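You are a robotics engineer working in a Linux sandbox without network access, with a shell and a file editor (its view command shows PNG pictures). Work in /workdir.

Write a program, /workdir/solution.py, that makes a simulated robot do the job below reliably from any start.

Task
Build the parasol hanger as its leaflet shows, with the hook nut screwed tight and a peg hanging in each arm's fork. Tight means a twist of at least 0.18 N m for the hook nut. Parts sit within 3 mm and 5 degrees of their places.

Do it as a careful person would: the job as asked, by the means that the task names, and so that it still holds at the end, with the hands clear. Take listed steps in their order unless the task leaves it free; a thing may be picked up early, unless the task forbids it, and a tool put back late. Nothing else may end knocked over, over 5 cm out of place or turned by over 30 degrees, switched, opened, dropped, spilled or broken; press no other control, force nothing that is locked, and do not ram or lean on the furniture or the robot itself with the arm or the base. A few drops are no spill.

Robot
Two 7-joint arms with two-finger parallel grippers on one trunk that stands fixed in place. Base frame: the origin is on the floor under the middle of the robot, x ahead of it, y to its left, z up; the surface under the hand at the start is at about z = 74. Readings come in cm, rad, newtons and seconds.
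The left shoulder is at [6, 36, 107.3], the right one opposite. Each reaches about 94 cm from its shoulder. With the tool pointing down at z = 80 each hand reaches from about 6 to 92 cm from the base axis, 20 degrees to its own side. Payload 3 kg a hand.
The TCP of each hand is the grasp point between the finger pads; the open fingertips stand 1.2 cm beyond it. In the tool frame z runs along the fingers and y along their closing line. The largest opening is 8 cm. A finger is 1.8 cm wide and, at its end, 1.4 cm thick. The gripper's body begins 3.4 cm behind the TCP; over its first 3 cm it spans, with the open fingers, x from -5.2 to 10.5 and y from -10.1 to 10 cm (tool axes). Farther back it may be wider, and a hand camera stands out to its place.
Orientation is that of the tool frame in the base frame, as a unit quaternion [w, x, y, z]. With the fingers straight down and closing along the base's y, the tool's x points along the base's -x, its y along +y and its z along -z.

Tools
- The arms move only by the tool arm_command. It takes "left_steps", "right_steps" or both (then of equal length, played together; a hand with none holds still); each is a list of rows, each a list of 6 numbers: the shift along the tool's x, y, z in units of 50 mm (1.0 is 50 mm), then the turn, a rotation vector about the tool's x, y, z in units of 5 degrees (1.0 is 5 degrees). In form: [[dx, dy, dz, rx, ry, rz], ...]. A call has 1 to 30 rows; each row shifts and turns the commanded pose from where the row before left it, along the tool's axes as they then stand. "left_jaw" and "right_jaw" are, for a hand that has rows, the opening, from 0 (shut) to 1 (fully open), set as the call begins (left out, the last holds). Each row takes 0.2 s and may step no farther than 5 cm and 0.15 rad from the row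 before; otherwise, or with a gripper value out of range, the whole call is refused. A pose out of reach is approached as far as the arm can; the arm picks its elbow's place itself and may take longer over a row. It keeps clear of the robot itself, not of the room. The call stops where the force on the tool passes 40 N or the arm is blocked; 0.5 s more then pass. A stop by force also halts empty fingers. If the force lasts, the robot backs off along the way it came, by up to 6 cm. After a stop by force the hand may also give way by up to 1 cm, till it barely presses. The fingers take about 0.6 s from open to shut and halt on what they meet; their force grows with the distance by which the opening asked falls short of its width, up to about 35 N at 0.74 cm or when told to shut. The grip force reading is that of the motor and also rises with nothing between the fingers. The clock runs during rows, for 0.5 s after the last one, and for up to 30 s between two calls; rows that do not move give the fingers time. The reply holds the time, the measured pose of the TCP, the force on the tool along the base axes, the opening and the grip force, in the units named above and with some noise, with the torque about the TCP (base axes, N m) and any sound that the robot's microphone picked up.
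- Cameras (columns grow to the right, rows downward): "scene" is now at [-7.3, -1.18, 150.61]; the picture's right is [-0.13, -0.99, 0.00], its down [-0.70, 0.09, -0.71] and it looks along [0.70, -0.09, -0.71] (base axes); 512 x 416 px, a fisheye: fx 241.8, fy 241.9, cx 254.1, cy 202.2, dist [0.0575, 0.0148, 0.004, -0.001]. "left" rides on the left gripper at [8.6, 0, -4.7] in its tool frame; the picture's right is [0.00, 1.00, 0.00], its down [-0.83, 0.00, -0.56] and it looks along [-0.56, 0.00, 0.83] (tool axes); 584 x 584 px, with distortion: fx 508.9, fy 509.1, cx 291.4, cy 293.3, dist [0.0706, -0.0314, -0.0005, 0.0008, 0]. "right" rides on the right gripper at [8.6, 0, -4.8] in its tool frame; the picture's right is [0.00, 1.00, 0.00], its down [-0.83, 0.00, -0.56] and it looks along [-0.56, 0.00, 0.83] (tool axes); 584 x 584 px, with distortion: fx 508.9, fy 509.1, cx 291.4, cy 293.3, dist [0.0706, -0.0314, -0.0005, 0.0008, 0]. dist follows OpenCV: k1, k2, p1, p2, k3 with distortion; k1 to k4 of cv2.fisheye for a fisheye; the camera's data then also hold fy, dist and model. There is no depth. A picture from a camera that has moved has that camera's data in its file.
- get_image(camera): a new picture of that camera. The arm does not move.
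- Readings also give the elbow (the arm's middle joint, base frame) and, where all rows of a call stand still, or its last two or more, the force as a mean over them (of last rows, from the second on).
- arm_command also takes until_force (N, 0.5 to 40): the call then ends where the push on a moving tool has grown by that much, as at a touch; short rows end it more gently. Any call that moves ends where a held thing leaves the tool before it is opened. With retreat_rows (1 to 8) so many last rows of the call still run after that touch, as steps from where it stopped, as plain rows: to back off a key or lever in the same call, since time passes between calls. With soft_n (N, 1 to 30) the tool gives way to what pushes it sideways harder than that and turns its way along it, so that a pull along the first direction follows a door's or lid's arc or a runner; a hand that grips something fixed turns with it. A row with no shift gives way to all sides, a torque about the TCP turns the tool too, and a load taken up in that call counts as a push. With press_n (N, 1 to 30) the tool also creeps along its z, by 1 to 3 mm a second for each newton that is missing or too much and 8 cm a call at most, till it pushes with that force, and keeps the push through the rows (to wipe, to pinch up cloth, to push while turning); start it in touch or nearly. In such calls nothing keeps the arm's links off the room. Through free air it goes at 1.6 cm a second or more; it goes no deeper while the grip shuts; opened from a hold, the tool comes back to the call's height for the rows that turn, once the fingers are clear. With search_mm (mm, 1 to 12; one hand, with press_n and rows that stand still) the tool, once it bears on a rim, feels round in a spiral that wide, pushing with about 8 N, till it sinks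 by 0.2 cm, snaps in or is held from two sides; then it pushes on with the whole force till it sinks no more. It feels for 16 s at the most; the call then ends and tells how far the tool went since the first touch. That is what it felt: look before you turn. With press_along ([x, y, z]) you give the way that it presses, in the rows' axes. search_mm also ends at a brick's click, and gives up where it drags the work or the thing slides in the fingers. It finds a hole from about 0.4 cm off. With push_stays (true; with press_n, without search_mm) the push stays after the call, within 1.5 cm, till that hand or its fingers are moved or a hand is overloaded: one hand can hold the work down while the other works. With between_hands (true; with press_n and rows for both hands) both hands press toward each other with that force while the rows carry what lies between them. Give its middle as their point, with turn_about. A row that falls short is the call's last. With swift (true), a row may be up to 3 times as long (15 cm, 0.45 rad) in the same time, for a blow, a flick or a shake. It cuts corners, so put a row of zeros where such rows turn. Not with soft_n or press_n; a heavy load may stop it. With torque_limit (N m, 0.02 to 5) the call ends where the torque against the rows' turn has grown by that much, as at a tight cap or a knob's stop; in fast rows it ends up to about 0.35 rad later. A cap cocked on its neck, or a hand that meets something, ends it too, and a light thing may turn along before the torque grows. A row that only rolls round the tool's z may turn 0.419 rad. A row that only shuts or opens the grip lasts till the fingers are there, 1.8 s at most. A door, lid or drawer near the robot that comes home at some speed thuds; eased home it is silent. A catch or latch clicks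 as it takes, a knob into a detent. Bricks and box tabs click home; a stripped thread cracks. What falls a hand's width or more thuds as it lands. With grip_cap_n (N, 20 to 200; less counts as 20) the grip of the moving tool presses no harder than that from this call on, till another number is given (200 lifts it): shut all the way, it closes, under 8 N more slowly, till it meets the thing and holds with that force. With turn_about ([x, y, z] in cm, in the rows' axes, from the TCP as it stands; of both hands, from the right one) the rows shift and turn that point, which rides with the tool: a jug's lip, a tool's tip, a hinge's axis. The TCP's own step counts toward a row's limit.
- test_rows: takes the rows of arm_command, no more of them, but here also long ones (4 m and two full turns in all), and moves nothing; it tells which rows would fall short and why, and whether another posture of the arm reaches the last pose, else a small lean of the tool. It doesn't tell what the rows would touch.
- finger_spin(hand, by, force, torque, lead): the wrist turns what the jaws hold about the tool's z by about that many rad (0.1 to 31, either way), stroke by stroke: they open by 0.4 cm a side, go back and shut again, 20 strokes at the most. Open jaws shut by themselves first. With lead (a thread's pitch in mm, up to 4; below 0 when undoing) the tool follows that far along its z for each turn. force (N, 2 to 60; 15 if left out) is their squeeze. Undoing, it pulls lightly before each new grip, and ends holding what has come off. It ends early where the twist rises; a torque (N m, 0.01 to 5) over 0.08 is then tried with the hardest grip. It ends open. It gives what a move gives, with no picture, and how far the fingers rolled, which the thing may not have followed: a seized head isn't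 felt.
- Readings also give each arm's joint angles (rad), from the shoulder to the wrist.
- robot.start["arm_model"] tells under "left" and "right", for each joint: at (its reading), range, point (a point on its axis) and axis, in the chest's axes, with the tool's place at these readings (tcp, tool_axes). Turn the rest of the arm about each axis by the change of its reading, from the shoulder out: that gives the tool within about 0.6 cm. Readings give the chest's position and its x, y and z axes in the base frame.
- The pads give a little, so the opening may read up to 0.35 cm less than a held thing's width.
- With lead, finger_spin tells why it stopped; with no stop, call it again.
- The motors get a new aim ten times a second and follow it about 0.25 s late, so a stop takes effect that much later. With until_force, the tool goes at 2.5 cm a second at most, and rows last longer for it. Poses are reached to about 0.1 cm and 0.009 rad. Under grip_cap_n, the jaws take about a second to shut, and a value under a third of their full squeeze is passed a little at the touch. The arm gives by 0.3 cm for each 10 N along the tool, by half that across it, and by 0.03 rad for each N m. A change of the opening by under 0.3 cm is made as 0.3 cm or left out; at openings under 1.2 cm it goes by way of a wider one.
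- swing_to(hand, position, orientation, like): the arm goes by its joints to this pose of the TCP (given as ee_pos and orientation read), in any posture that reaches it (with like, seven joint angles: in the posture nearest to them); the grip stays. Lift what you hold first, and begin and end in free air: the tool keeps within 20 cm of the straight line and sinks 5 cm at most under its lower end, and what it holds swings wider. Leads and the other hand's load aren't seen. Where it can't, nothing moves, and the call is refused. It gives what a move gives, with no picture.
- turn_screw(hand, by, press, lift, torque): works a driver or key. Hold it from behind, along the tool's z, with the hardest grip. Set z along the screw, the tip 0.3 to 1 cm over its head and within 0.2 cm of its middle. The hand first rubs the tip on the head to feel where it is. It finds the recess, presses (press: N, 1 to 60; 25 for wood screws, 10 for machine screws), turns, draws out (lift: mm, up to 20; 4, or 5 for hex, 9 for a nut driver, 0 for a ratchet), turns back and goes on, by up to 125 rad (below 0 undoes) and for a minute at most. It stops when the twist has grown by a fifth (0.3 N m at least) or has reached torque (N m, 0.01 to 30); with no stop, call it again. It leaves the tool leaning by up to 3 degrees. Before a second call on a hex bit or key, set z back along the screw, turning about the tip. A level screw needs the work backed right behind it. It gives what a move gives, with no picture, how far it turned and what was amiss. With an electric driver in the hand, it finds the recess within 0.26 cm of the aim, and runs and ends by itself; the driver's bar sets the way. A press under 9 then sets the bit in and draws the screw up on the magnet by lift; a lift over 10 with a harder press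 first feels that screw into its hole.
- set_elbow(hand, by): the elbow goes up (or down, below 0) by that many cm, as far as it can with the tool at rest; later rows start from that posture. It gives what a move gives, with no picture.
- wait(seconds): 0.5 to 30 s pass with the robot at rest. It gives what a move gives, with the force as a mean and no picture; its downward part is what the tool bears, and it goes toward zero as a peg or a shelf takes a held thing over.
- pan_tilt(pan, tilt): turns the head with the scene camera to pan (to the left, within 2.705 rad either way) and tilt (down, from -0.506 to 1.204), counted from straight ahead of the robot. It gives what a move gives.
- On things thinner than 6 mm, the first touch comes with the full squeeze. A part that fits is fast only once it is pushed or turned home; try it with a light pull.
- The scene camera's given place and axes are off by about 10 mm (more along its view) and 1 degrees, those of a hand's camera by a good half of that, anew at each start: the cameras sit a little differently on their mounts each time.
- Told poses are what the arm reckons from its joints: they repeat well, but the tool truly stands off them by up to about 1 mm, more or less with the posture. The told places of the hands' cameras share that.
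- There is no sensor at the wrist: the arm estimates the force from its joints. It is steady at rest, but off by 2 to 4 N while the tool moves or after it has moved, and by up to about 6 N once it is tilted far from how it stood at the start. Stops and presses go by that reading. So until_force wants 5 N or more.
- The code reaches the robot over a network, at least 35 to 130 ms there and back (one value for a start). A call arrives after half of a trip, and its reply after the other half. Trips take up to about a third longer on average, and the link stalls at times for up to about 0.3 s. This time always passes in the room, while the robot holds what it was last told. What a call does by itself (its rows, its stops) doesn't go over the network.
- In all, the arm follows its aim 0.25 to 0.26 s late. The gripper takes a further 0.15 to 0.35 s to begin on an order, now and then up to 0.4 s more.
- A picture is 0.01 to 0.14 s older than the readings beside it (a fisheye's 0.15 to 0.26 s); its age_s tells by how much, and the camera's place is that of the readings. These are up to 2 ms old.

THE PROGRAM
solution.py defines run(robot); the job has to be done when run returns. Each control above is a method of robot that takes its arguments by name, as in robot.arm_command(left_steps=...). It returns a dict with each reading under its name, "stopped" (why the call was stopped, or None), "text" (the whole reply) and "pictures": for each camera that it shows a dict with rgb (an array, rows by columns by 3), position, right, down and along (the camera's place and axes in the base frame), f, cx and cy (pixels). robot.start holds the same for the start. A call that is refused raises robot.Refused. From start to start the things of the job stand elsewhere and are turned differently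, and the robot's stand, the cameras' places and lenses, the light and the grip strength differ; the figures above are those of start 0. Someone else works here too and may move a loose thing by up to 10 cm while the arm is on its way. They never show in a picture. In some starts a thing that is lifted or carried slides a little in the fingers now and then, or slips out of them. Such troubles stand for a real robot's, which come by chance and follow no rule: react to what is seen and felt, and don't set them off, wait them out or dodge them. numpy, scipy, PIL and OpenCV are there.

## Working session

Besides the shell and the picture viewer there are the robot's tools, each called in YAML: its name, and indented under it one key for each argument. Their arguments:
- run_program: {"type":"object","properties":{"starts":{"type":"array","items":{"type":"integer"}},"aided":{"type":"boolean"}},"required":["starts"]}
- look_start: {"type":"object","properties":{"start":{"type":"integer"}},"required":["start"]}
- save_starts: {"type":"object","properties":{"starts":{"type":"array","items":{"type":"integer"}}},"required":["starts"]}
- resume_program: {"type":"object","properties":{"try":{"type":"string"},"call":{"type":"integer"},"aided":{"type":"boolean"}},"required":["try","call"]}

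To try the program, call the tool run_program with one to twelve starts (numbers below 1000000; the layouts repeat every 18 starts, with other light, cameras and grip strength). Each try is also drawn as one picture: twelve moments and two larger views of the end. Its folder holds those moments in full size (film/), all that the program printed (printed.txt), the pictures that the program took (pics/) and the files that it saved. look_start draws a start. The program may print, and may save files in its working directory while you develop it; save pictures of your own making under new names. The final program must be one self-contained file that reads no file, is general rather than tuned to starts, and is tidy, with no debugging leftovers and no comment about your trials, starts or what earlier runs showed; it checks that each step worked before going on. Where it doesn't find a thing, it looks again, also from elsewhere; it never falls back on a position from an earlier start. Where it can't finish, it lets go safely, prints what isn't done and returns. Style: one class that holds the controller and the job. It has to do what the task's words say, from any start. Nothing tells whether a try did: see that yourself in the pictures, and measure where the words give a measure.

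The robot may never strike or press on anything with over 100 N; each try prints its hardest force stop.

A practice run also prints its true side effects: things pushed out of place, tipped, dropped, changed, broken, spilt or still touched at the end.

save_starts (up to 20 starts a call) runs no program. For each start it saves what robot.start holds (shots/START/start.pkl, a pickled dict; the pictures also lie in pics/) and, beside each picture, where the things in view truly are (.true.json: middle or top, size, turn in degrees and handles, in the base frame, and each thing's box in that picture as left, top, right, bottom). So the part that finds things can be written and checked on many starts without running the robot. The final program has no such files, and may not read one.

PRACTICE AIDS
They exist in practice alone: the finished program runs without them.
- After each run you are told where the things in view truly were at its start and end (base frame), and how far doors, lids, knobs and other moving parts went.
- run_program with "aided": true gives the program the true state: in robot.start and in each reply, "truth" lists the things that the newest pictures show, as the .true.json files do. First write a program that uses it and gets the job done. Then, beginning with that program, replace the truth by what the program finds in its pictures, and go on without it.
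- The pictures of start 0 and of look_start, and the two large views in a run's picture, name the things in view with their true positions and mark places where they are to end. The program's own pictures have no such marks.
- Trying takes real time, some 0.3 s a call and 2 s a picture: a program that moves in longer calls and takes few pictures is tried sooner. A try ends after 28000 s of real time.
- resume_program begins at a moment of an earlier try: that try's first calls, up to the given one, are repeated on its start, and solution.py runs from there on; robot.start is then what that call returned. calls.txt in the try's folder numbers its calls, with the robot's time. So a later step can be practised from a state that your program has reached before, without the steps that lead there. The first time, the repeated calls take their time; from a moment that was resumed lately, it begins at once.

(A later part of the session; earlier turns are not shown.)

```bash
cd /workdir; cat src/60_builder.py | sed -n 1,420p
```

```text
# ---------------------------------------------------------------- the controller and the job

STEPS = ("post", "hub", "arm", "disc", "nut", "peg")    # the leaflet's order
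SURVEY = ((44, 42, 0), (80, 42, 180), (80, 14, 180), (61, 14, -90), (44, 14, 0))    # x, y to the hand's side, heading
SURVEY_SHIFTS = ((0, 0), (-4, -5), (2, 6), (-9, 2))
SURVEY_HEIGHT = 52
LIFT = [shift(z=3.5), shift(z=7)]
HOVER = shift(z=1)
EXIT_LENGTHS = (1, 2, 4, 6, 8, 10.5, 13, 16, 19, 22.5, 26)
EMPTY = 0.2    # fingers that shut to less than this hold nothing
NUT_TWIST = 0.45    # N m: well above what counts as tight, and well below what turns the foot
NUT_LEAD = 0.0625    # for each half turn
NUT_LAG = 10    # degrees by which the fingers run ahead of a nut that resists
SETBACK = 4    # what each earlier failure adds to the cost of a plan
PATIENCE = 30    # rounds of work without a newly seated part before the job is given up


def camera_pose(picture):
    return frame(picture["position"], np.column_stack([picture["right"], picture["down"], picture["along"]]))


def overhead(x, y, z, angle):
    """The pose of a camera that looks straight down."""
    return frame((x, y, z), turn(Z, angle)[:3, :3] @ np.column_stack([Y, X, -Z]))


def agrees(result, thing):
    """Whether a fit shows a thing about where it is thought to be."""
    return (result.support > thing.kind.proof and apart(result.pose, thing.pose)[0] < 1.5
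            and angle_between(result.pose[:3, 2], thing.pose[:3, 2]) < 15)


def refutes(result, thing):
    """Whether a fit shows that a thing is not where the camera would have to see it."""
    return result.count > 100 and result.support < 0.6 * thing.kind.proof


class HangerBuilder:
    """Keeps a model of the table, plans each part's way to its seat and moves the two arms."""

    def __init__(self, robot):
        self.robot = robot
        self.kinds = make_kinds()
        self.things = []
        self.numbers = iter(range(10 ** 6))
        self.goal, self.failed = np.eye(4), []    # the end of the latest route, and those after which something went wrong
        self.used_spots = []
        self.missed = []    # where things lay that the fingers missed
        self.surveys = 0
        self.cleared = 0    # the survey after which the way was last cleared
        self.table = 74.0
        self.bare = self.off_holders = np.zeros(GROUND.shape[:2])
        start = robot.start
        chest = frame(start["chest position"], np.transpose(start["chest axes"]))
        self.hands = []
        for name, side in (("left", 1), ("right", -1)):
            limb = make_limb(start["arm_model"][name], chest)
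            mount = inv(limb.tool) @ camera_pose(start["pictures"][name])
            self.hands.append(Record(name=name, side=side, limb=limb, told=mount, mount=mount, held=None, aim=np.eye(4),
                                     rest=shift(28, 50 * side, 116) @ turn(Y, 180)))
        self.read(start)

    # ------------------------------------------------------------ moving

    def read(self, reply):
        """Takes in the readings and tells what stopped the call.

        A hand's aim is its commanded pose, which the hand follows but for a little sticking.
        """
        for hand in self.hands:
            w, *xyz = reply[hand.name + "_orientation"]
            hand.pose = frame(reply[hand.name + "_ee_pos"], Rotation.from_quat([*xyz, w]).as_matrix())
            hand.joints = np.array(reply[hand.name + "_joint angles"])
            hand.width = reply[hand.name + "_gripper_width"]
            hand.twist = reply[hand.name + "_ft_torque"][2]
            if reply.get("stopped") or not close(hand.aim, hand.pose, 2, 8):
                hand.aim = hand.pose
            if hand.held:
                hand.held.pose = hand.pose @ inv(hand.grip.pose)
        for hand in self.hands:
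            if hand.held and hand.width < EMPTY:
                thing, hand.held = hand.held, None
                self.lose(thing, f"slipped out of the {hand.name} hand")
            if hand.held and hand.width < hand.grip.width - 0.45:
                hand.grip.width = hand.width
                raise RuntimeError(f"the {hand.held.kind.name} is slipping in the {hand.name} hand")
        return reply.get("stopped")

    def lose(self, thing, how):
        thing.lost = True
        raise RuntimeError(f"the {thing.kind.name} {how}")

    def follow(self, hand, poses, **options):
        """Goes through tool poses, a row for each, and tells whether the hand got to the last."""
        rows = []
        for pose in poses:
            step = inv(hand.aim) @ pose
            row = np.round([*(step[:3, 3] / 5), *(np.degrees(rotvec_of(step)) / 5)], 3)
            hand.aim = hand.aim @ shift(*(5 * row[:3])) @ twist(np.radians(5 * row[3:]))
            rows.append(row.tolist())
        stopped = self.read(self.robot.arm_command(**{hand.name + "_steps": rows}, **options))
        return not stopped and close(hand.pose, poses[-1], 0.6, 3)

    def move(self, hand, goal, step=4.0, **options):
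        """Goes straight to a tool pose, by rows of about that step, and tells whether the hand got there."""
        distance, angle = apart(hand.aim, goal)
        count = min(int(max(distance / step, angle / 7)) + 1, 30)
        return self.follow(hand, [blend(hand.aim, goal, (k + 1) / count) for k in range(count)], **options)

    def set_jaws(self, hand, opening):
        self.move(hand, hand.aim, **{hand.name + "_jaw": opening / 8})

    def swing(self, hand, joints):
        """Takes an arm's joints straight to those angles.

        The robot finds a way of its own for each call, so the calls are kept short. Rows stand in for one that it refuses.
        """
        count = int(np.max(np.abs(joints - hand.joints) / ([0.8] * 6 + [0.7 if hand.held else 4]))) + 1
        for line in np.split(np.linspace(hand.joints, joints, 30 * count + 1)[1:], count):
            tools = forward(hand.limb, line)[0]
            *xyz, w = Rotation.from_matrix(tools[-1, :3, :3]).as_quat()
            try:
                reply = self.robot.swing_to(hand=hand.name, position=list(tools[-1, :3, 3]), orientation=[w, *xyz], like=list(line[-1]))
            except self.robot.Refused:
                arrived = self.follow(hand, tools, until_force=15)
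            else:
                hand.aim = tools[-1]
                arrived = not self.read(reply)
            if not arrived:
                raise RuntimeError(f"the {hand.name} arm was stopped on its way")

    def scene(self, without=(), extra=(), holder=HOLDER_HEIGHT):
        """The points that a hand has to keep clear of."""
        points = [apply(thing.pose, thing.kind.model.skin) for thing in self.things
                  if (thing.seat or not thing.lost) and not any(thing is other for other in without)]
        return Record(tree=cKDTree(np.vstack([[(0, 0, 0)], *points, *extra])), table=self.table, off_holders=self.off_holders, holder=holder)

    def surroundings(self, hand, thing, holder=HOLDER_HEIGHT):
        """The scene for a hand that handles a thing, with the other hand in it."""
        other = self.other(hand)
        return self.scene([thing], [apply(other.pose, hand_points(other.width))], holder)

    def exits(self, hand, scene, load, pose, joints):
        """A tool pose and those that lie clear of it, straight up or back along the fingers, with their postures."""
        def room(tool):
            return min(tool_room(scene, tool, hand.width), scene.tree.query(apply(tool, load), distance_upper_bound=3)[0].min() - 0.5)

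        least, ends = min(room(pose) - 0.05, 0), [(0, pose, joints)]
        for direction in [Z, -pose[:3, 2]][:1 + (pose[2, 2] > -0.995)]:
            tools = list(takewhile(lambda tool: room(tool) > least, (shift(*(length * direction)) @ pose for length in EXIT_LENGTHS)))
            if len(tools) > 2:
                angles, reached = solve_joints(hand.limb, np.array(tools[2::2]), [joints] * len(tools[2::2]), 20)
                ends += compress(zip(EXIT_LENGTHS[2::2], tools[2::2], angles), np.cumprod(reached))
        return ends

    def route(self, hand, goal, margin):
        """The shortest route to a tool pose that keeps a margin: a straight way out, a swing and a straight way in."""
        scene = self.surroundings(hand, hand.held)
        load = apply(inv(hand.grip.pose), hand.held.kind.model.skin[::2]) if hand.held else np.array([(0, 0, -2)])
        outs = self.exits(hand, scene, load, hand.pose, hand.joints)
        for swings in ((0,), (-0.8, -1.6), (0.8, 1.6)):
            (posture,), (cost,) = postures(hand.limb, [goal], swings)
            pairs = product(outs, self.exits(hand, scene, load, goal, posture) if np.isfinite(cost) else [])
            for (_, out, first), (_, into, last) in sorted(pairs, key=lambda pair: pair[0][0] + pair[1][0]):
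                if swing_room(scene, hand.limb, first, last, hand.width, load, margin) > margin:
                    return out, into, last
        return None

    def travel(self, hand, goal):
        """Takes a hand and its load to a tool pose, clear of everything; by way of the open air if it has to."""
        self.goal, route = goal, self.route(hand, goal, 2)
        if not route:
            open_air = shift(45, 25 * hand.side, self.table + 45) @ turn(Y, 180)
            self.take_route(hand, open_air, self.route(hand, open_air, 2) or self.route(hand, open_air, 0.5))
        self.take_route(hand, goal, route or self.route(hand, goal, 2) or self.route(hand, goal, 0.8))

    def take_route(self, hand, goal, route):
        if not route:
            raise RuntimeError(f"no clear route for the {hand.name} hand")
        out, into, joints = route
        if apart(hand.pose, out)[0] > 1 and not self.move(hand, out):
            raise RuntimeError(f"the {hand.name} hand met something as it drew back")
        self.swing(hand, joints)
        length = apart(into, goal)[0]
        if (length > 5 and not self.move(hand, blend(goal, into, 4 / length), 2.5)
                or length > 1 and not self.move(hand, goal, 0.5, until_force=10)):
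            raise RuntimeError(f"the {hand.name} hand met something on its way in")

    def other(self, hand):
        return self.hands[hand is self.hands[0]]

    def park(self, hand):
        if apart(hand.pose, hand.rest)[0] > 2:
            self.travel(hand, hand.rest)

    # ------------------------------------------------------------ seeing

    def look(self, hand):
        self.read(self.robot.wait(seconds=0.5))
        picture = self.robot.get_image(camera=hand.name)["pictures"][hand.name]
        hand.pose = camera_pose(picture) @ inv(hand.told)
        camera = hand.pose @ hand.mount
        view = make_view(picture, camera, [(finger_model(each.width), inv(camera) @ each.pose)
                                           for each in self.hands if each is hand or each.held])
        view.hand, view.tool = hand, hand.pose
        return view

    def look_down(self, hand, x, y, angles, height=SURVEY_HEIGHT):
        """A view from above a place, at the first of those headings that the arm can take."""
        self.park(self.other(hand))
        tools = [overhead(x, y, self.table + height, angle) @ inv(hand.mount) for angle in angles]
        for tool, cost in zip(tools, postures(hand.limb, tools)[1]):
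            if np.isfinite(cost):
                self.travel(hand, tool)
                return [self.look(hand)]
        return []

    def remount(self, hand, mount, views):
        hand.mount = mount
        for view in views:
            if view.hand is hand:
                view.camera, view.hidden = view.tool @ mount, [(model, inv(mount)) for model, _ in view.hidden]

    def survey(self):
        """Views of the whole table, each time from other places."""
        dx, dy = SURVEY_SHIFTS[self.surveys % len(SURVEY_SHIFTS)]
        self.surveys += 1
        for hand in self.hands:
            self.set_jaws(hand, 8)
        return [view for hand in self.hands for x, y, angle in SURVEY
                for view in self.look_down(hand, x + dx, (y + dy) * hand.side - 3, [angle * hand.side + k for k in (0, 45, -45)])]

    def calibrate(self):
        """Surveys the table and finds how the cameras truly sit: by the finger pads, then by the foot."""
        views = self.survey()
        foot = self.kinds["foot"]
        guesses = search(views, Record(**{**vars(foot), "proof": 0.1}), foot.rests, 1, self.table, [])
        if not guesses:
            raise RuntimeError("the foot is nowhere to be seen")
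        x, y, _ = guesses[0][:3, 3]
        for hand in self.hands[::-1]:
            views += self.look_down(hand, x - 4, y + 4 * hand.side, [90 * hand.side, 0], 42)
            self.set_jaws(hand, 4)
            view = self.look(hand)
            view.camera, view.hidden = hand.told, []
            self.remount(hand, inv(pad_offset(view, hand.width).pose) @ hand.told, views)
            self.set_jaws(hand, 8)
        sightings = []
        for view in views:
            if angle_between(guesses[0][:3, 3] - view.camera[:3, 3], view.camera[:3, 2]) < 32:
                result = fit([view], foot.model, guesses[0], (1.5, 1.5, 1, 0.5, 0.5, 5), reach=24)
                if result.support > 0.4:
                    sightings.append((view, apply(inv(view.camera), result.pose[:3, 3]), result.covariance[:3, :3]))

        def mounts(state):
            return {hand.name: twist(rotvec, (PAD_CORNER[0], 0, PAD_CORNER[2])) @ hand.mount
                    for hand, rotvec in zip(self.hands, state[3:].reshape(2, 3))}

        def misfit(state):
            mount = mounts(state)
            return np.concatenate([state[3:] / 0.01] + [
                np.linalg.cholesky(inv(spread + 0.04 ** 2 * np.eye(3))).T @ (apply(view.tool @ mount[view.hand.name], seen) - state[:3])
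                for view, seen, spread in sightings])

        state = least_squares(misfit, np.r_[guesses[0][:3, 3], np.zeros(6)], loss="soft_l1", f_scale=2).x
        for hand, mount in zip(self.hands, mounts(state).values()):
            self.remount(hand, mount, views)
        self.table = state[2]
        return views

    def of_kind(self, name, seated=None):
        return [thing for thing in self.things if thing.kind.name == name and seated in (None, thing.seat is not None)]

    def grounded(self, kind, pose, way=-Z):
        """A measured pose, slid along a way onto the table if it comes nearer to it than any holder would let it."""
        gap = apply(pose, kind.model.corners)[:, 2].min() - self.table
        return shift(*(-gap * way / min(way[2], -0.5))) @ pose if gap < 0.42 else pose

    def seen(self, thing, views):
        """Whether views show a thing where it is thought to be."""
        results = (self.measure(thing, view, (0.4, 0.4, 0.4, 2, 2, 4))
                   for view in best_views(views, apply(thing.pose, thing.kind.model.middle), 4))
        return any(result.count > 30 and agrees(result, thing) for result in results)

    def find_foot(self, foot, views):
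        """Follows the foot, with all that stands on it, to where views show it."""
        for pose in search(views, foot.kind, foot.kind.rests, 1, self.table, []):
            self.put(foot, min((pose @ turn(Z, angle) for angle in (0, 90, 180, 270)), key=lambda twin: apart(twin, foot.pose)[1]))
            foot.lost = False

    def check_hanger(self, views):
        """Marks as lost the parts that have left their seats, and no others."""
        for name in STEPS:
            for thing in self.of_kind(name, True):
                thing.lost = thing.seat.parent.lost or (thing.lost or name in ("arm", "peg")) and not self.seen(thing, views)

    def take_stock(self, views):
        """Checks the hanger against views of the table and finds all loose things anew.

        A part that is missed in its seat stays on the list until it turns up elsewhere. It counts as
        lost, but for every third time: what is nowhere else may be in its seat after all.
        """
        self.things = [thing for thing in self.things if thing.seat or thing.kind.name not in STEPS]
        for foot in self.of_kind("foot"):
            self.find_foot(foot, views)
        self.check_hanger(views)
        missed = [thing for thing in self.things if thing.lost]
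        self.things = [thing for thing in self.things if not thing.lost]
        for kind in self.kinds.values():
            for rests in (kind.rests, kind.fallen):
                missing = kind.count - len(self.of_kind(kind.name))
                if missing and kind.name == "leaflet":
                    poses = [find_leaflet(views, kind.model, self.table)]
                else:
                    poses = search(views, kind, rests, missing, self.table, self.things) if missing and rests else []
                self.things += [Record(kind=kind, pose=self.grounded(kind, pose), seat=None, lost=False, misses=0,
                                       number=next(self.numbers))
                                for pose in poses if pose is not None]
        self.bare = bare_ground(views, self.table, self.things)
        self.off_holders = holder_distance(self.bare, self.table, self.things)
        for thing in missed:
            if len(self.of_kind(thing.kind.name)) < thing.kind.count:
                self.things.append(thing)
                thing.misses += 1
                thing.lost = thing.misses % 3 > 0

    def models(self, without):
        return [(thing.kind.model, thing.pose) for thing in self.things if thing is not without and not thing.lost]

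    def put(self, thing, pose):
        """Notes a thing's new pose, and those of the parts that sit in it."""
        thing.pose = pose
        for part in self.things:
            if part.seat and part.seat.parent is thing:
                self.put(part, pose @ part.seat.offset)

    def measure(self, thing, view, spread, twins=()):
        """Fits a thing in a view, from where it is thought to be and from look-alike poses."""
        model, others = thing.kind.model, self.models(thing)
        expected = fit([view], model, thing.pose, spread, others, reach=14)
        expected.merit += 0.6
        best = best_of([expected] + [fit([view], model, guess, spread, others) for twin in [np.eye(4), *twins]
                                     for guess in alignments(view, model, thing.pose @ twin, others, 1.5)])
        if best.support > 1.3 * thing.kind.proof:
            return best
        guesses = [best.pose] + [thing.pose @ turn(Z, angle) for angle in thing.kind.spins]
        return best_of([best] + [fit([view], model, guess, spread, others, reach=14) for guess in guesses])

    def track(self, parent, view):
        """Follows a part of the hanger as it gives a little, in a view that may hide much of it."""
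        result = self.measure(parent, view, (0.3, 0.3, 0.1, 1, 1, 2))
        if refutes(result, parent):
            self.lose(parent, "is not where it was")
        if result.count > 60 and result.support > parent.kind.proof and close(result.pose, parent.pose, 0.6, 5):
            self.put(parent, result.pose)

    def measure_load(self, hand, view):
        """Finds how the held thing lies between the fingers, where it may have slid, swung or rolled.

        Returns the fit that it goes by, which is that of the expected pose where no other one convinces.
        """
        thing, grip, others = hand.held, hand.grip, self.models(hand.held)

        def fits(guesses):
            return [fit([view], thing.kind.model, guess, (0.3, 0.07, 0.3, 1, 6, 2), others, 18, hand.pose, grip.pose[:3, 3])
                    for guess in guesses]

        def swung(angles):
            return [hand.pose @ shift(dx, 0, dz) @ turn(Y, sign * angle) @ inv(grip.pose)
                    for (dx, dz), angle, sign in product(((0, 0), (-0.5, 0.3), (0.5, 0.3)), angles, (1, -1)) if angle or sign > 0]

        expected, *results = fits(swung((0, 6, 14, 24, 36)) + [hand.pose @ inv(grip.entry)])
        least = thing.kind.proof if expected.count >= 100 else 0.7
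        if expected.count >= 100 and all(result.support < 1.3 * least or result.count < 100 for result in [expected, *results]):
            far = fits(swung((48, 60, 72, 84)) + [thing.pose @ turn(Z, angle) for angle in (-40, -25, -12, 12, 25, 40)])
            results += [result for result in far if result.support > expected.support + 0.15]
        least = min(least, expected.support + 0.15) if refutes(expected, thing) else least
        results = [result for result in [expected, *results] if result.count >= 100 and result.support > least]
        if not results:
            return expected
        best = best_of(results)
        thing.pose, grip.pose = best.pose, inv(best.pose) @ hand.pose
        return best

    # ------------------------------------------------------------ planning

    def loose(self):
        return [thing for thing in self.things if thing.kind.name in STEPS and thing.seat is None]

    def seats(self, kind):
        """The free seats of a kind, each once for every pose in which the part may sit there."""
        taken = [thing.seat.key for thing in self.of_kind(kind.name, True)]
        return [Record(parent=parent, key=(parent.number, index), offset=offset, aside=kind.aside, cost=0.0, home=False, tries=0,
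                       way=[offsets[0] @ step @ inv(offsets[0]) for step in kind.way])
                for parent in self.of_kind(kind.parent) for index, offsets in enumerate(kind.seats)
                if (parent.number, index) not in taken for offset in offsets]

    def spots(self, thing, attitude, height=0.0):
        """Seats on the bare table for a thing in that attitude: near the hanger, but out of everything's way."""
        axis = self.of_kind("foot")[0].pose[:2, 3]
        model, points = thing.kind.model, self.scene([thing]).tree.data
        corners = apply(attitude, model.corners)
        centred = shift(*-apply(attitude, model.middle)[:2], height - corners[:, 2].min()) @ attitude
        regions = cv2.connectedComponents(np.uint8(self.bare > 1.5))[1]
        clear = np.minimum(self.bare * (regions == regions[cells_under(axis[None])]), distance_map(points))
        clear *= np.all([GROUND[..., 0] > 23] + [norm(GROUND - hand.rest[:2, 3], axis=2) > 24 for hand in self.hands], axis=0)
        elbow_room = distance_map(points[(points[:, 2] > self.table + 4) | (np.ptp(corners[:, 2]) > 4)])
        options = []
        for cell, angle in product(GROUND[::9, ::9][clear[::9, ::9] > 3], range(0, 360, 45)):
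            skin = apply(shift(*cell) @ turn(Z, angle) @ centred, model.skin[::5])
            if clear[cells_under(skin)].min() > 3 and norm(skin[:, :2] - axis, axis=1).min() > 23:
                cost = norm(cell - (axis[0] - 18, axis[1])) / 10 + max(12 - elbow_room[cells_under(skin)].min(), 0) / 2
                cost += sum(norm(cell - spot) < 8 for number, spot in self.used_spots if number == thing.number)
                options.append(Record(parent=Record(kind=None, pose=shift(*cell, self.table)), key=None,
                                      offset=turn(Z, angle) @ centred, way=LIFT, aside=0, cost=cost))
        return sorted(options, key=lambda option: option.cost)[:160:3]

    def stations(self, seat, grip):
        """The tool's poses at a seat and along its way."""
        poses = [seat.parent.pose @ offset @ seat.offset @ grip.pose for offset in [np.eye(4), *seat.way]]
```

```bash
cd /workdir; cat src/60_builder.py | sed -n 420,925p
```

```text
        poses = [seat.parent.pose @ offset @ seat.offset @ grip.pose for offset in [np.eye(4), *seat.way]]
        return poses + [shift(*(-seat.aside * unit(poses[-1][:2, 0]))) @ poses[-1]] if seat.aside else poses

    def setbacks(self, tool):
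        """What it costs to try again from a tool pose with the fingers as they stood when something went wrong."""
        return SETBACK * sum(apart(tool, other)[0] < 1.5 and abs(tool[:3, 1] @ other[:3, 1]) > 0.94 for other in self.failed)

    def picks(self, thing, grips, extra=(), without=(), holder=HOLDER_HEIGHT):
        """The hands and grips that can lift a thing past everything and the extra points, cheapest first."""
        if covered(thing, [other for other in self.loose() if other is not thing]):
            return []
        scene, skin = self.scene([thing, *without], extra, holder), thing.kind.model.skin[::3]
        least = min(scene.tree.query(apply(thing.pose, skin))[0].min() - 0.15, 0.3)
        grips = [grip for grip in grips if tool_room(scene, thing.pose @ grip.entry, grip.opening) > 0 and least < scene.tree.query(
            apply(thing.pose @ grip.entry @ inv(grip.pose), skin), distance_upper_bound=1)[0].min()]
        ways = [backed_off([offset @ thing.pose @ grip.entry for offset in [np.eye(4), *LIFT]]) for grip in grips]
        doubts = [self.setbacks(way[-3]) + 2 * SETBACK * meets_holder(scene, way[0], grip.opening) for grip, way in zip(grips, ways)]
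        picks = [Record(thing=thing, hand=hand, grip=grip, doubt=doubt, cost=grip.cost + doubt + cost, passing=None)
                 for hand in self.hands if grips
                 for grip, doubt, cost in zip(grips, doubts, way_costs(scene, hand.limb, ways, [grip.opening for grip in grips]))]
        return sorted((pick for pick in picks if np.isfinite(pick.cost)), key=lambda pick: pick.cost)

    def carrying_picks(self, thing):
        """Any ways to lift a thing: with skewed grips if there is no good one, and with bolder ones if there is none.

        Grips that have failed again and again, or that come down on a holder, are left out while there are others.
        """
        grips = thing.kind.grips + carrying_grips(thing)
        picks = self.picks(thing, grips)
        if not picks or picks[0].cost > 6:
            picks += self.picks(thing, carrying_grips(thing, SKEWS[1:]))
        if not picks:
            grips += carrying_grips(thing, ASIDES)
            picks = self.picks(thing, [Record(**{**vars(grip), "cost": grip.cost + 10}) for grip in grips], holder=HOLDER_BASE)
        least = min((pick.doubt for pick in picks), default=0)
        return sorted((pick for pick in picks if pick.doubt <= least + SETBACK), key=lambda pick: pick.cost)

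    def slides(self, thing):
        """The shifts along the table that take a thing into the open past everything, the best first."""
        points, skin = self.scene([thing]).tree.data, apply(thing.pose, thing.kind.model.skin[::3])
        floor = np.minimum(distance_map(points[points[:, 2] < self.table + 4]), self.off_holders)
        room = np.min([norm(GROUND - self.of_kind("foot")[0].pose[:2, 3], axis=2) - 15, distance_map(points), floor + 4], axis=0)
        room, gains = np.minimum(room, 9), []
        for direction, length in product(level(20), (4, 8, 12)):
            gaps = [floor[cells_under(skin + step * direction)].min() for step in range(length + 1)]
            gain = np.mean(room[cells_under(skin + length * direction)] - room[cells_under(skin)]) - length / 20
            if gain > 0.5 and min(gaps) >= min(gaps[0], 0.6) and gaps[-1] > 0.6:
                gains.append((gain, length * direction))
        return [slide for _, slide in sorted(gains, key=lambda pair: -pair[0])]

    def touches(self, thing, scene):
        """The hands and tool poses in which the shut fingertips can bear on a thing, cheapest first."""
        skin, tools, costs = apply(thing.pose, thing.kind.model.skin), [], []
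        for point, yaw, roll, lean in product(tops(skin), range(0, 360, 15), (0, -20, 20), (0, -20, 20, 36, 52, 70, 85)):
            tool = turn(Z, yaw) @ turn(X, roll) @ turn(Y, 180 + lean)
            tips = apply(tool, finger_points(0))
            tips = tips[tips[:, 2] < tips[:, 2].min() + 0.25]
            tool = shift(*(point - (*tips[:, :2].mean(axis=0), tips[:, 2].min()))) @ tool
            if tool_room(scene, tool, 0) > 0:
                tools.append(tool)
                costs.append(abs(roll) / 10 + norm(point - skin.mean(axis=0)) / 2 + self.setbacks(HOVER @ tool))
        ways = [backed_off([tool, HOVER @ tool]) for tool in tools]
        touches = [Record(hand=hand, tool=tool, cost=cost) for hand in self.hands if tools
                   for tool, cost in zip(tools, costs + way_costs(scene, hand.limb, ways, [0] * len(ways))) if np.isfinite(cost)]
        return sorted(touches, key=lambda touch: touch.cost)

    def dragging_plan(self, thing):
        """A touch and a slide by which a thing on the table can be dragged into the open, or None."""
        scene = self.scene([thing], holder=HOLDER_BASE)
        in_holder = self.off_holders[cells_under(apply(thing.pose, [thing.kind.model.middle]))] == 0
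        touches = [] if in_holder else self.touches(thing, scene)[:60]
        for slide, hand in product(self.slides(thing), self.hands):
            options = [touch for touch in touches if touch.hand is hand]
            ways = [[shift(*(share * slide)) @ touch.tool for share in np.linspace(0, 1, 7)] for touch in options]
            if ways:
                ways = [backed_off(way + [HOVER @ way[-1]]) for way in ways]
                costs = [touch.cost for touch in options] + way_costs(scene, hand.limb, ways, [0] * len(ways))
                if np.isfinite(costs.min()):
                    return options[costs.argmin()], slide
        return None

    def trapped(self, thing):
        """Whether the parts that go in before a loose thing will make it hard to lift."""
        pose, ghosts = self.of_kind("foot")[0].pose, []
        for name in STEPS[:min(STEPS.index(thing.kind.name) + (thing.kind.name == "arm"), 3)]:
            kind = self.kinds[name]
            ghosts += [apply(pose @ offsets[0], kind.model.skin) for offsets in kind.seats]
            pose = pose @ kind.seats[0][0]
        distance = norm(thing.pose[:2, 3] - pose[:2, 3])
        if not ghosts or distance > 45:
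            return False
        gone = [other for other in self.of_kind("peg") if other.kind is thing.kind and norm(other.pose[:2, 3] - pose[:2, 3]) > distance]
        picks = self.picks(thing, thing.kind.grips if thing.pose[2, 2] > 0.8 else carrying_grips(thing), ghosts, gone)
        return not picks or picks[0].cost > (8 if thing.kind.name == "peg" else 3.5)

    def placing(self, thing, hand, grip, seats):
        """The costs of the seats for a thing that is held in this way."""
        ways = [backed_off(self.stations(seat, grip)) for seat in seats]
        if thing.kind.name == "nut" and seats[0].key:
            ways = [[turn(Z, -angle, seat.parent.pose[:3, 3]) @ way[0] for angle in (90, 140, 190, 140, 90, 45, 0, -10)] + way
                    for seat, way in zip(seats, ways)]
        costs = [seat.cost + self.setbacks(way[-3]) for seat, way in zip(seats, ways)]
        return costs + way_costs(self.scene([thing]), hand.limb, ways, [grip.opening] * len(ways))

    def direct_plan(self, picks, seats):
        """The cheapest of the picks that leads to one of the seats with the same hand, with that seat."""
        best, known = Record(cost=np.inf), {}
        for pick in sorted(picks, key=lambda pick: pick.cost):
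            if pick.cost > best.cost - 0.2 or not seats or len(known) * len(seats) > 3000:
                break
            key = (pick.hand.name, id(pick.grip))
            if key not in known:
                known[key] = self.placing(pick.thing, pick.hand, pick.grip, seats)
            costs = pick.cost + known[key]
            if costs.min() < best.cost:
                best = Record(**{**vars(pick), "cost": costs.min()}, seat=seats[costs.argmin()])
        return best if np.isfinite(best.cost) else None

    def passing_plan(self, picks, seats):
        """A way to bring a thing to one of the seats by passing it from hand to hand."""
        if not picks or not seats:
            return None
        thing, places = picks[0].thing, []
        for hand, grip in product(self.hands, thing.kind.grips):
            if any(pick.hand is not hand for pick in picks):
                costs = self.placing(thing, hand, grip, seats)
                places.append(Record(hand=hand, grip=grip, cost=grip.cost + costs.min(), seat=seats[costs.argmin()]))
        for pick, place in sorted(product(picks[:40], places), key=lambda pair: pair[0].cost + pair[1].cost):
            if pick.hand is not place.hand and np.isfinite(place.cost):
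                place.meeting = self.meeting(pick, place, self.scene([thing]))
                if place.meeting is not None:
                    return Record(**{**vars(pick), "passing": place}, seat=place.seat)
        return None

    def meeting(self, giver, taker, scene):
        """The pose in the air at which one hand can take a part from the other, or None."""
        skin = apply(giver.grip.pose, hand_points(giver.grip.opening))
        if min(hand_room(apply(inv(taker.grip.pose @ shift(z=-back)), skin), taker.grip.opening) for back in (0, 3, 6)) < 0.7:
            return None
        first, second = giver.grip.pose[:3, 2], taker.grip.pose[:3, 2]
        across = unit(second - first) * giver.hand.side
        ahead = unit(first + second + 0.01 * giver.grip.pose[:3, 0])
        level_frame = inv(frame(giver.grip.pose[:3, 3], np.column_stack([np.cross(ahead, across), across, -ahead])))
        poses = [shift(x, y, self.table + z) @ turn(Y, -roll) @ level_frame
                 for x, y, z, roll in product((36, 44, 52), (-10, 0, 10), (14, 22, 30, 38), (0, 30, 60))]
        costs = np.array([0.1 * pose[2, 3] + self.setbacks(pose @ giver.grip.pose) + self.setbacks(pose @ taker.grip.pose @ shift(z=-7))
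                          for pose in poses])
        for side in (giver, taker):
            ways = [[pose @ side.grip.pose @ shift(z=-back) for back in (0, 7, 14)] for pose in poses]
            costs += way_costs(scene, side.hand.limb, ways, [side.grip.opening] * len(ways))
        return poses[costs.argmin()] if np.isfinite(costs.min()) else None

    # ------------------------------------------------------------ handling

    def grasp(self, hand, thing, grip, offset):
        """Measures a thing, which may be in the other hand, from an offset before it, goes in and shuts the fingers on it."""
        kind, giver = thing.kind, self.other(hand)
        twins = kind.twins
        if giver.held:
            twins = [giver.grip.pose @ turn(Y, angle) @ inv(giver.grip.pose) for angle in (-45, -30, -15, 15, 30, 45)]
        self.set_jaws(hand, grip.opening)
        self.travel(hand, offset @ thing.pose @ grip.entry)
        view = self.look(hand)
        result = self.measure(thing, view, kind.spread, twins)
        if result.support < kind.proof * (0.7 if giver.held and close(result.pose, thing.pose, 1, 10) else 1):
            self.lose(thing, "is not where it was")
        planned = thing.pose @ grip.entry
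        thing.pose = self.grounded(kind, result.pose, unit(apply(result.pose, kind.model.middle) - view.camera[:3, 3]))
        if giver.held:
            giver.grip.pose = inv(thing.pose) @ giver.pose
        goal = thing.pose @ grip.entry
        if not close(planned, goal, 1.5, 10) or tool_room(self.surroundings(hand, thing, HOLDER_BASE), goal, grip.opening) < -0.3:
            raise RuntimeError(f"the {kind.name} needs another grip than was planned")
        self.move(hand, blend(goal, offset @ goal, 0.6))
        self.move(hand, goal, 0.5, until_force=8)
        if close(hand.pose, goal, 0.4, 3):
            self.set_jaws(hand, 0)
            if -0.42 < hand.width - grip.width < 0.32:
                hand.held, hand.grip, thing.lost = thing, Record(**vars(grip)), False
                return
            self.set_jaws(hand, grip.opening)
        self.move(hand, offset @ goal, 2.5)
        self.missed.append(thing.pose)
        self.lose(thing, "was missed by the fingers")

    def release(self, hand, offset):
        hand.held = None
        self.set_jaws(hand, hand.grip.opening)
        self.move(hand, offset @ hand.aim, 2.5)

    def fetch(self, plan, seats):
        """Lifts a thing as planned and returns the hand that is to take it to one of the seats."""
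        self.park(self.other(plan.hand))
        self.grasp(plan.hand, plan.thing, plan.grip, LIFT[-1])
        self.move(plan.hand, LIFT[-1] @ plan.hand.aim, 1.5)
        return self.hand_over(plan.hand, seats) if plan.passing else plan.hand

    def hand_over(self, hand, seats):
        """Passes the held thing to the other hand, in a grip that suits one of the seats."""
        thing, other = hand.held, self.other(hand)
        for _ in range(4):
            plan = hand.held and self.passing_plan([Record(thing=thing, hand=hand, grip=hand.grip, cost=0)], seats)
            if not plan:
                break
            taker = plan.passing
            self.park(other)
            self.travel(hand, taker.meeting @ hand.grip.pose)
            self.measure_load(hand, self.look(hand))
            if close(thing.pose, taker.meeting, 1, 6):
                self.attempt(self.grasp, other, thing, taker.grip, shift(*(-7 * (thing.pose @ taker.grip.pose)[:3, 2])))
            if other.held:
                self.release(hand, shift(*(-7 * hand.pose[:3, 2])))
                self.park(hand)
                return other
        raise RuntimeError(f"the {thing.kind.name} cannot be passed to the other hand")

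    def line_up(self, hand, seats):
        """Brings the held part before one of the seats, measures the two there and returns that seat."""
        thing = hand.held
        for _ in range(3):
            costs = self.placing(thing, hand, hand.grip, seats)
            if not np.isfinite(costs.min()):
                break
            seat = seats[costs.argmin()]
            self.travel(hand, self.stations(seat, hand.grip)[-1])
            view = self.look(hand)
            load = self.measure_load(hand, view)
            if seat.parent.kind:
                if refutes(load, thing):
                    break
                result = self.measure(seat.parent, view, (0.5, 0.5, 0.2, 1.5, 1.5, 3))
                if result.support < seat.parent.kind.proof:
                    self.lose(seat.parent, "is not where it was")
                self.put(seat.parent, result.pose)
                seat.axis = result.pose[:3, 3]
            if close(hand.pose, self.stations(seat, hand.grip)[-1], *((0.8, 5) if seat.key else (1.5, 10))):
                return seat
        raise RuntimeError(f"the {thing.kind.name} is held so that it cannot be put in")

    def misplacement(self, thing, seat):
        """How far a part's nose lies off a seat, sideways and upward, and by how many degrees the part is turned."""
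        home = seat.parent.pose @ seat.offset
        offset = apply(thing.pose, thing.kind.nose) - apply(home, thing.kind.nose)
        return norm(offset[:2]), offset[2], apart(thing.pose, home)[1]

    def caught(self, hand, seat):
        """Whether a new picture shows the held part's nose inside a seat."""
        view = self.look(hand)
        load = self.measure_load(hand, view)
        self.track(seat.parent, view)
        limits = (0.5, seat.way[0][2, 3] + 0.35, 9)
        return not refutes(load, hand.held) and np.all(np.less(self.misplacement(hand.held, seat), limits))

    def feel(self, hand):
        """Feels for the opening under the held part, and pushes the part into it."""
        self.follow(hand, [hand.aim] * 3, press_n=12, search_mm=4, press_along=(-hand.aim[2, :3]).tolist())
        hand.aim = hand.pose

    def insert(self, hand, seats):
        """Puts the held part into one of the seats; where it snags, draws it back and aims a little to the other side."""
        thing = hand.held
        for _ in range(4):
            seat = self.line_up(hand, seats)
            _, *way = self.stations(seat, hand.grip)
            for station in way[-2::-1]:
                if not self.move(hand, station, 0.4, until_force=8):
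                    break
            caught = self.caught(hand, seat)
            if not caught and thing.kind.name not in ("arm", "peg"):    # these would swing round in the fingers
                self.feel(hand)
                caught = self.caught(hand, seat)
            if caught:
                thing.seat = seat
                return self.finish(hand)
            miss = apply(inv(seat.parent.pose) @ thing.pose, thing.kind.nose) - apply(seat.offset, thing.kind.nose)
            seat.way = seat.way[:1] + [shift(*np.clip(-0.3 * miss[:2], -0.1, 0.1)) @ offset for offset in seat.way[1:]]
            for station in way[1:]:
                self.move(hand, station, 0.5)
        raise RuntimeError(f"the {thing.kind.name} does not go in")

    def push_home(self, hand):
        """Takes the held part the rest of the way into its seat."""
        thing, seat = hand.held, hand.held.seat
        if thing.kind.name == "peg":
            self.move(hand, self.stations(seat, hand.grip)[1], 0.2, until_force=8)
        self.move(hand, shift(z=-self.misplacement(thing, seat)[1] - thing.kind.push) @ hand.pose, 0.25, until_force=8)
        if thing.kind.name != "peg" and self.misplacement(thing, seat)[1] > 0.3:
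            self.feel(hand)

    def tighten(self, hand):
        """Screws the held nut down, half a turn at a stroke, until its twist stops the hand twice running."""
        nut, seat = hand.held, hand.held.seat
        self.move(hand, shift(z=-0.2) @ hand.aim, 0.1, until_force=7)
        hand.held, hand.grip.opening = None, 5.2
        start, axis, stops = hand.aim, nut.pose[:3, 3], 0

        def turned():
            return (heading(start[:3, 1]) - heading(hand.pose[:3, 1]) + 90) % 360 - 90

        def arc(last):
            angles = np.linspace(turned(), last, int(abs(last - turned()) / (2 if stops else 6.1)) + 2)[1:31]
            return [shift(z=-NUT_LEAD * angle / 180) @ turn(Z, -angle, axis) @ start for angle in angles]

        for _ in range(20):
            begun = turned()
            stops = 0 if self.follow(hand, arc(180), torque_limit=NUT_TWIST) else stops + 1
            reached = turned() - NUT_LAG * (stops > 0)
            seat.offset = seat.offset @ turn(Z, begun - reached)
            nut.pose = seat.parent.pose @ seat.offset
            self.set_jaws(hand, hand.grip.opening)
            if stops == 2:
                return
            if turned() > 170 and not stops:
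                reached, axis, hand.aim = 0, seat.axis, hand.pose
                start = shift(*(axis - start[:3, 3])[:2], -NUT_LEAD) @ start
            self.follow(hand, arc(reached))
            self.set_jaws(hand, 0)
            if abs(hand.width - hand.grip.width) > 0.4:
                break
        self.release(hand, LIFT[-1])
        raise RuntimeError("the nut does not come tight")

    def finish(self, hand):
        """Drives the held part, which has entered its seat, home, lets go of it and checks how it sits."""
        thing, seat = hand.held, hand.held.seat
        if thing.kind.name == "nut":
            self.tighten(hand)
        else:
            self.push_home(hand)
        self.release(hand, shift(z=5))
        view = self.look(hand)
        self.track(seat.parent, view)
        self.confirm(thing, view)
        sideways, upward, angle = self.misplacement(thing, seat)
        seat.home = max(sideways, upward) < (0.3 if thing.kind.name == "peg" else 0.45) and (angle < 5 or thing.kind.name == "nut")
        if thing.kind.name == "nut":
            seat.offset = shift(*seat.offset[:3, 3]) @ turn(Z, heading((inv(seat.parent.pose) @ thing.pose)[:3, 0]))

    def confirm(self, thing, view):
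        """Checks that a part which the hand has just left has stayed."""
        result = self.measure(thing, view, (0.3, 0.3, 0.3, 3, 3, 8))
        if not agrees(result, thing):
            self.lose(thing, "did not stay where it was put")
        self.put(thing, self.grounded(thing.kind, result.pose))

    def set_down(self, hand, spots):
        thing, seat = hand.held, self.line_up(hand, spots)
        home = self.stations(seat, hand.grip)[0]
        self.move(hand, shift(z=1.5) @ home, 0.5, until_force=8)
        self.move(hand, shift(z=-0.1) @ home, 0.15, until_force=6)
        self.release(hand, LIFT[-1])
        self.used_spots.append((thing.number, seat.parent.pose[:2, 3]))
        self.confirm(thing, self.look(hand))

    def put_aside(self, hand):
        """Sets the held thing down on a bare spot: upright if it can, else lying, else just as it is held."""
        thing, grip = hand.held, hand.grip
        if thing.seat:
            return self.release(hand, shift(z=5))
        self.park(self.other(hand))
        hanging = turn(Y, 180) @ inv(grip.pose)
        choices = [(np.eye(4), 0)] + [(way.pose, 0) for way in thing.kind.rests + thing.kind.fallen]
        for pose, height in choices + [(hanging, max(apply(hanging, thing.kind.model.corners)[:, 2].min() + 1.4, 0))]:
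            spots = self.spots(thing, pose, height)
            if spots and np.isfinite(self.placing(thing, hand, grip, spots).min()):
                return self.set_down(hand, spots)
        raise RuntimeError(f"there is no place to put the {thing.kind.name} down")

    def drag(self, thing):
        """Slides a thing into the open under the shut fingertips, and tells whether there was a way to."""
        plan = self.dragging_plan(thing)
        if plan:
            touch, slide = plan
            self.park(self.other(touch.hand))
            self.set_jaws(touch.hand, 0)
            self.travel(touch.hand, HOVER @ touch.tool)
            thing.lost = True
            self.move(touch.hand, shift(z=-0.7) @ touch.tool, 0.1, until_force=6)
            self.move(touch.hand, shift(*slide) @ touch.hand.aim, 0.5, until_force=15)
            self.move(touch.hand, HOVER @ HOVER @ touch.hand.aim, 1)
            self.park(touch.hand)
        return bool(plan)

    # ------------------------------------------------------------ the job

    def restage(self, picks):
        """Moves a thing by one of the picks to a bare spot, upright if it can, and tells whether it did."""
        if not picks:
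            return False
        thing, grip = picks[0].thing, picks[0].grip
        for attitude in (np.eye(4), thing.pose, thing.pose @ grip.entry @ inv(grip.pose)):
            spots = self.spots(thing, attitude)
            plan = self.direct_plan(picks, spots) or self.passing_plan(picks, spots)
            if plan:
                self.set_down(self.fetch(plan, spots), spots)
                return True
        return False

    def make_room(self, things):
        """Moves one of some things to a bare spot, or else a loose neighbour, and tells whether it did."""
        wanted = cKDTree(np.vstack([apply(thing.pose, thing.kind.model.skin) for thing in things]))
        gaps = [(wanted.query(apply(thing.pose, thing.kind.model.skin))[0].min(), thing) for thing in self.loose()
                if thing.kind.name != "post" or things[0] is thing]
        return any(self.restage(self.carrying_picks(thing)) for gap, thing in sorted(gaps, key=lambda pair: pair[0]) if gap < 10)

    def clear_way(self):
        """Moves aside the parts that the growing hanger would trap."""
        waiting = [thing for thing in self.loose() if self.trapped(thing)]
        for _ in range(len(waiting) + 3):
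            options = [picks for picks in map(self.carrying_picks, waiting) if picks]
            if options:
                picks = min(options, key=lambda picks: picks[0].cost)
                waiting = [thing for thing in waiting if thing is not picks[0].thing]
                self.restage(picks)
            elif not waiting or not self.make_room(waiting):
                return

    def add(self, name):
        """Puts in one more part of a kind, or moves it or a neighbour so that this can be done."""
        kind, things = self.kinds[name], self.of_kind(name, False)
        seats = self.seats(kind)
        for seat in seats:
            seat.cost = sum(max(25 - apart(seat.parent.pose @ seat.offset, thing.pose)[0], 0) for thing in things) / 10
        plan = self.direct_plan([pick for thing in things for pick in self.picks(thing, kind.grips)], seats)
        for thing in things:
            if not plan and (thing.pose[2, 2] < 0.8 or name == "post"):
                plan = self.passing_plan(self.carrying_picks(thing), seats)
        if plan:
            self.insert(self.fetch(plan, seats), seats)
        elif not self.make_room(things) and not any(map(self.drag, things)):
            self.lose(things[0], "cannot be taken where it seems to lie")

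    def settle(self, thing):
        """Takes hold again of a part that is in its seat but not home."""
        thing.seat.tries += 1
        plan = self.direct_plan(self.picks(thing, thing.kind.grips), [thing.seat])
        if not plan:
            raise RuntimeError(f"the {thing.kind.name} cannot be taken hold of again")
        self.park(self.other(plan.hand))
        self.grasp(plan.hand, thing, plan.grip, LIFT[-1])
        self.finish(plan.hand)

    def wanting(self):
        """The kinds of parts that are not all in yet, in the leaflet's order."""
        return [name for name in STEPS if len(self.of_kind(name, True)) < self.kinds[name].count]

    def inspect(self):
        """Looks the finished hanger over and tells whether every part is still in its seat."""
        x, y, _ = self.of_kind("foot")[0].pose[:3, 3]
        self.check_hanger([view for hand in self.hands for dx in (-9, 9)
                           for view in self.look_down(hand, x + dx, y + 9 * hand.side, [0, 90 * hand.side, 180])])
        return not any(thing.lost for thing in self.things)

    def work(self):
        """Does what is most urgent and tells whether the job is done."""
        self.read(self.robot.wait(seconds=0.5))
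        wanting, laden = self.wanting(), [hand for hand in self.hands if hand.held]
        proud = [thing for thing in self.things if thing.seat and not thing.seat.home and thing.seat.tries < 2]
        awkward = [thing for thing in self.loose() if sum(apart(thing.pose, pose)[0] < 3 for pose in self.missed) > 2]
        if laden:
            self.put_aside(laden[0])
        elif not self.of_kind("foot"):
            self.take_stock(self.calibrate())
        elif any(thing.lost for thing in self.things):
            self.take_stock(self.survey())
        elif proud:
            self.settle(proud[0])
        elif awkward:
            self.missed = []
            self.drag(awkward[0])
        elif not wanting:
            return self.inspect()
        elif not self.of_kind(wanting[0], False):
            self.take_stock(self.survey())
        else:
            if wanting[0] in ("post", "hub") or wanting[0] == "arm" and self.cleared < self.surveys:
                self.clear_way()
                self.cleared = self.surveys
            self.add(wanting[0])
        return False

    def attempt(self, action, *arguments):
        try:
            return action(*arguments)
        except (RuntimeError, self.robot.Refused) as mishap:
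            print(f"Mishap: {mishap}")
            self.failed.append(self.goal)

    def build(self):
        """Works until the hanger is built or no headway is made, and leaves the hands empty and clear."""
        most, idle = 0, 0
        while idle < PATIENCE and not self.attempt(self.work):
            seated = sum(thing.seat is not None for thing in self.things)
            most, idle = max(most, seated), 0 if seated > most else idle + 1
        for hand in self.hands:
            if hand.held:
                self.attempt(self.put_aside, hand)
            self.attempt(self.park, hand)
        for name in STEPS:
            home = sum(thing.seat.home and not thing.lost for thing in self.of_kind(name, True))
            if home < self.kinds[name].count:
                print(f"Not done: {home} of {self.kinds[name].count} of the part '{name}' known to be home")


def run(robot):
    HangerBuilder(robot).build()
```

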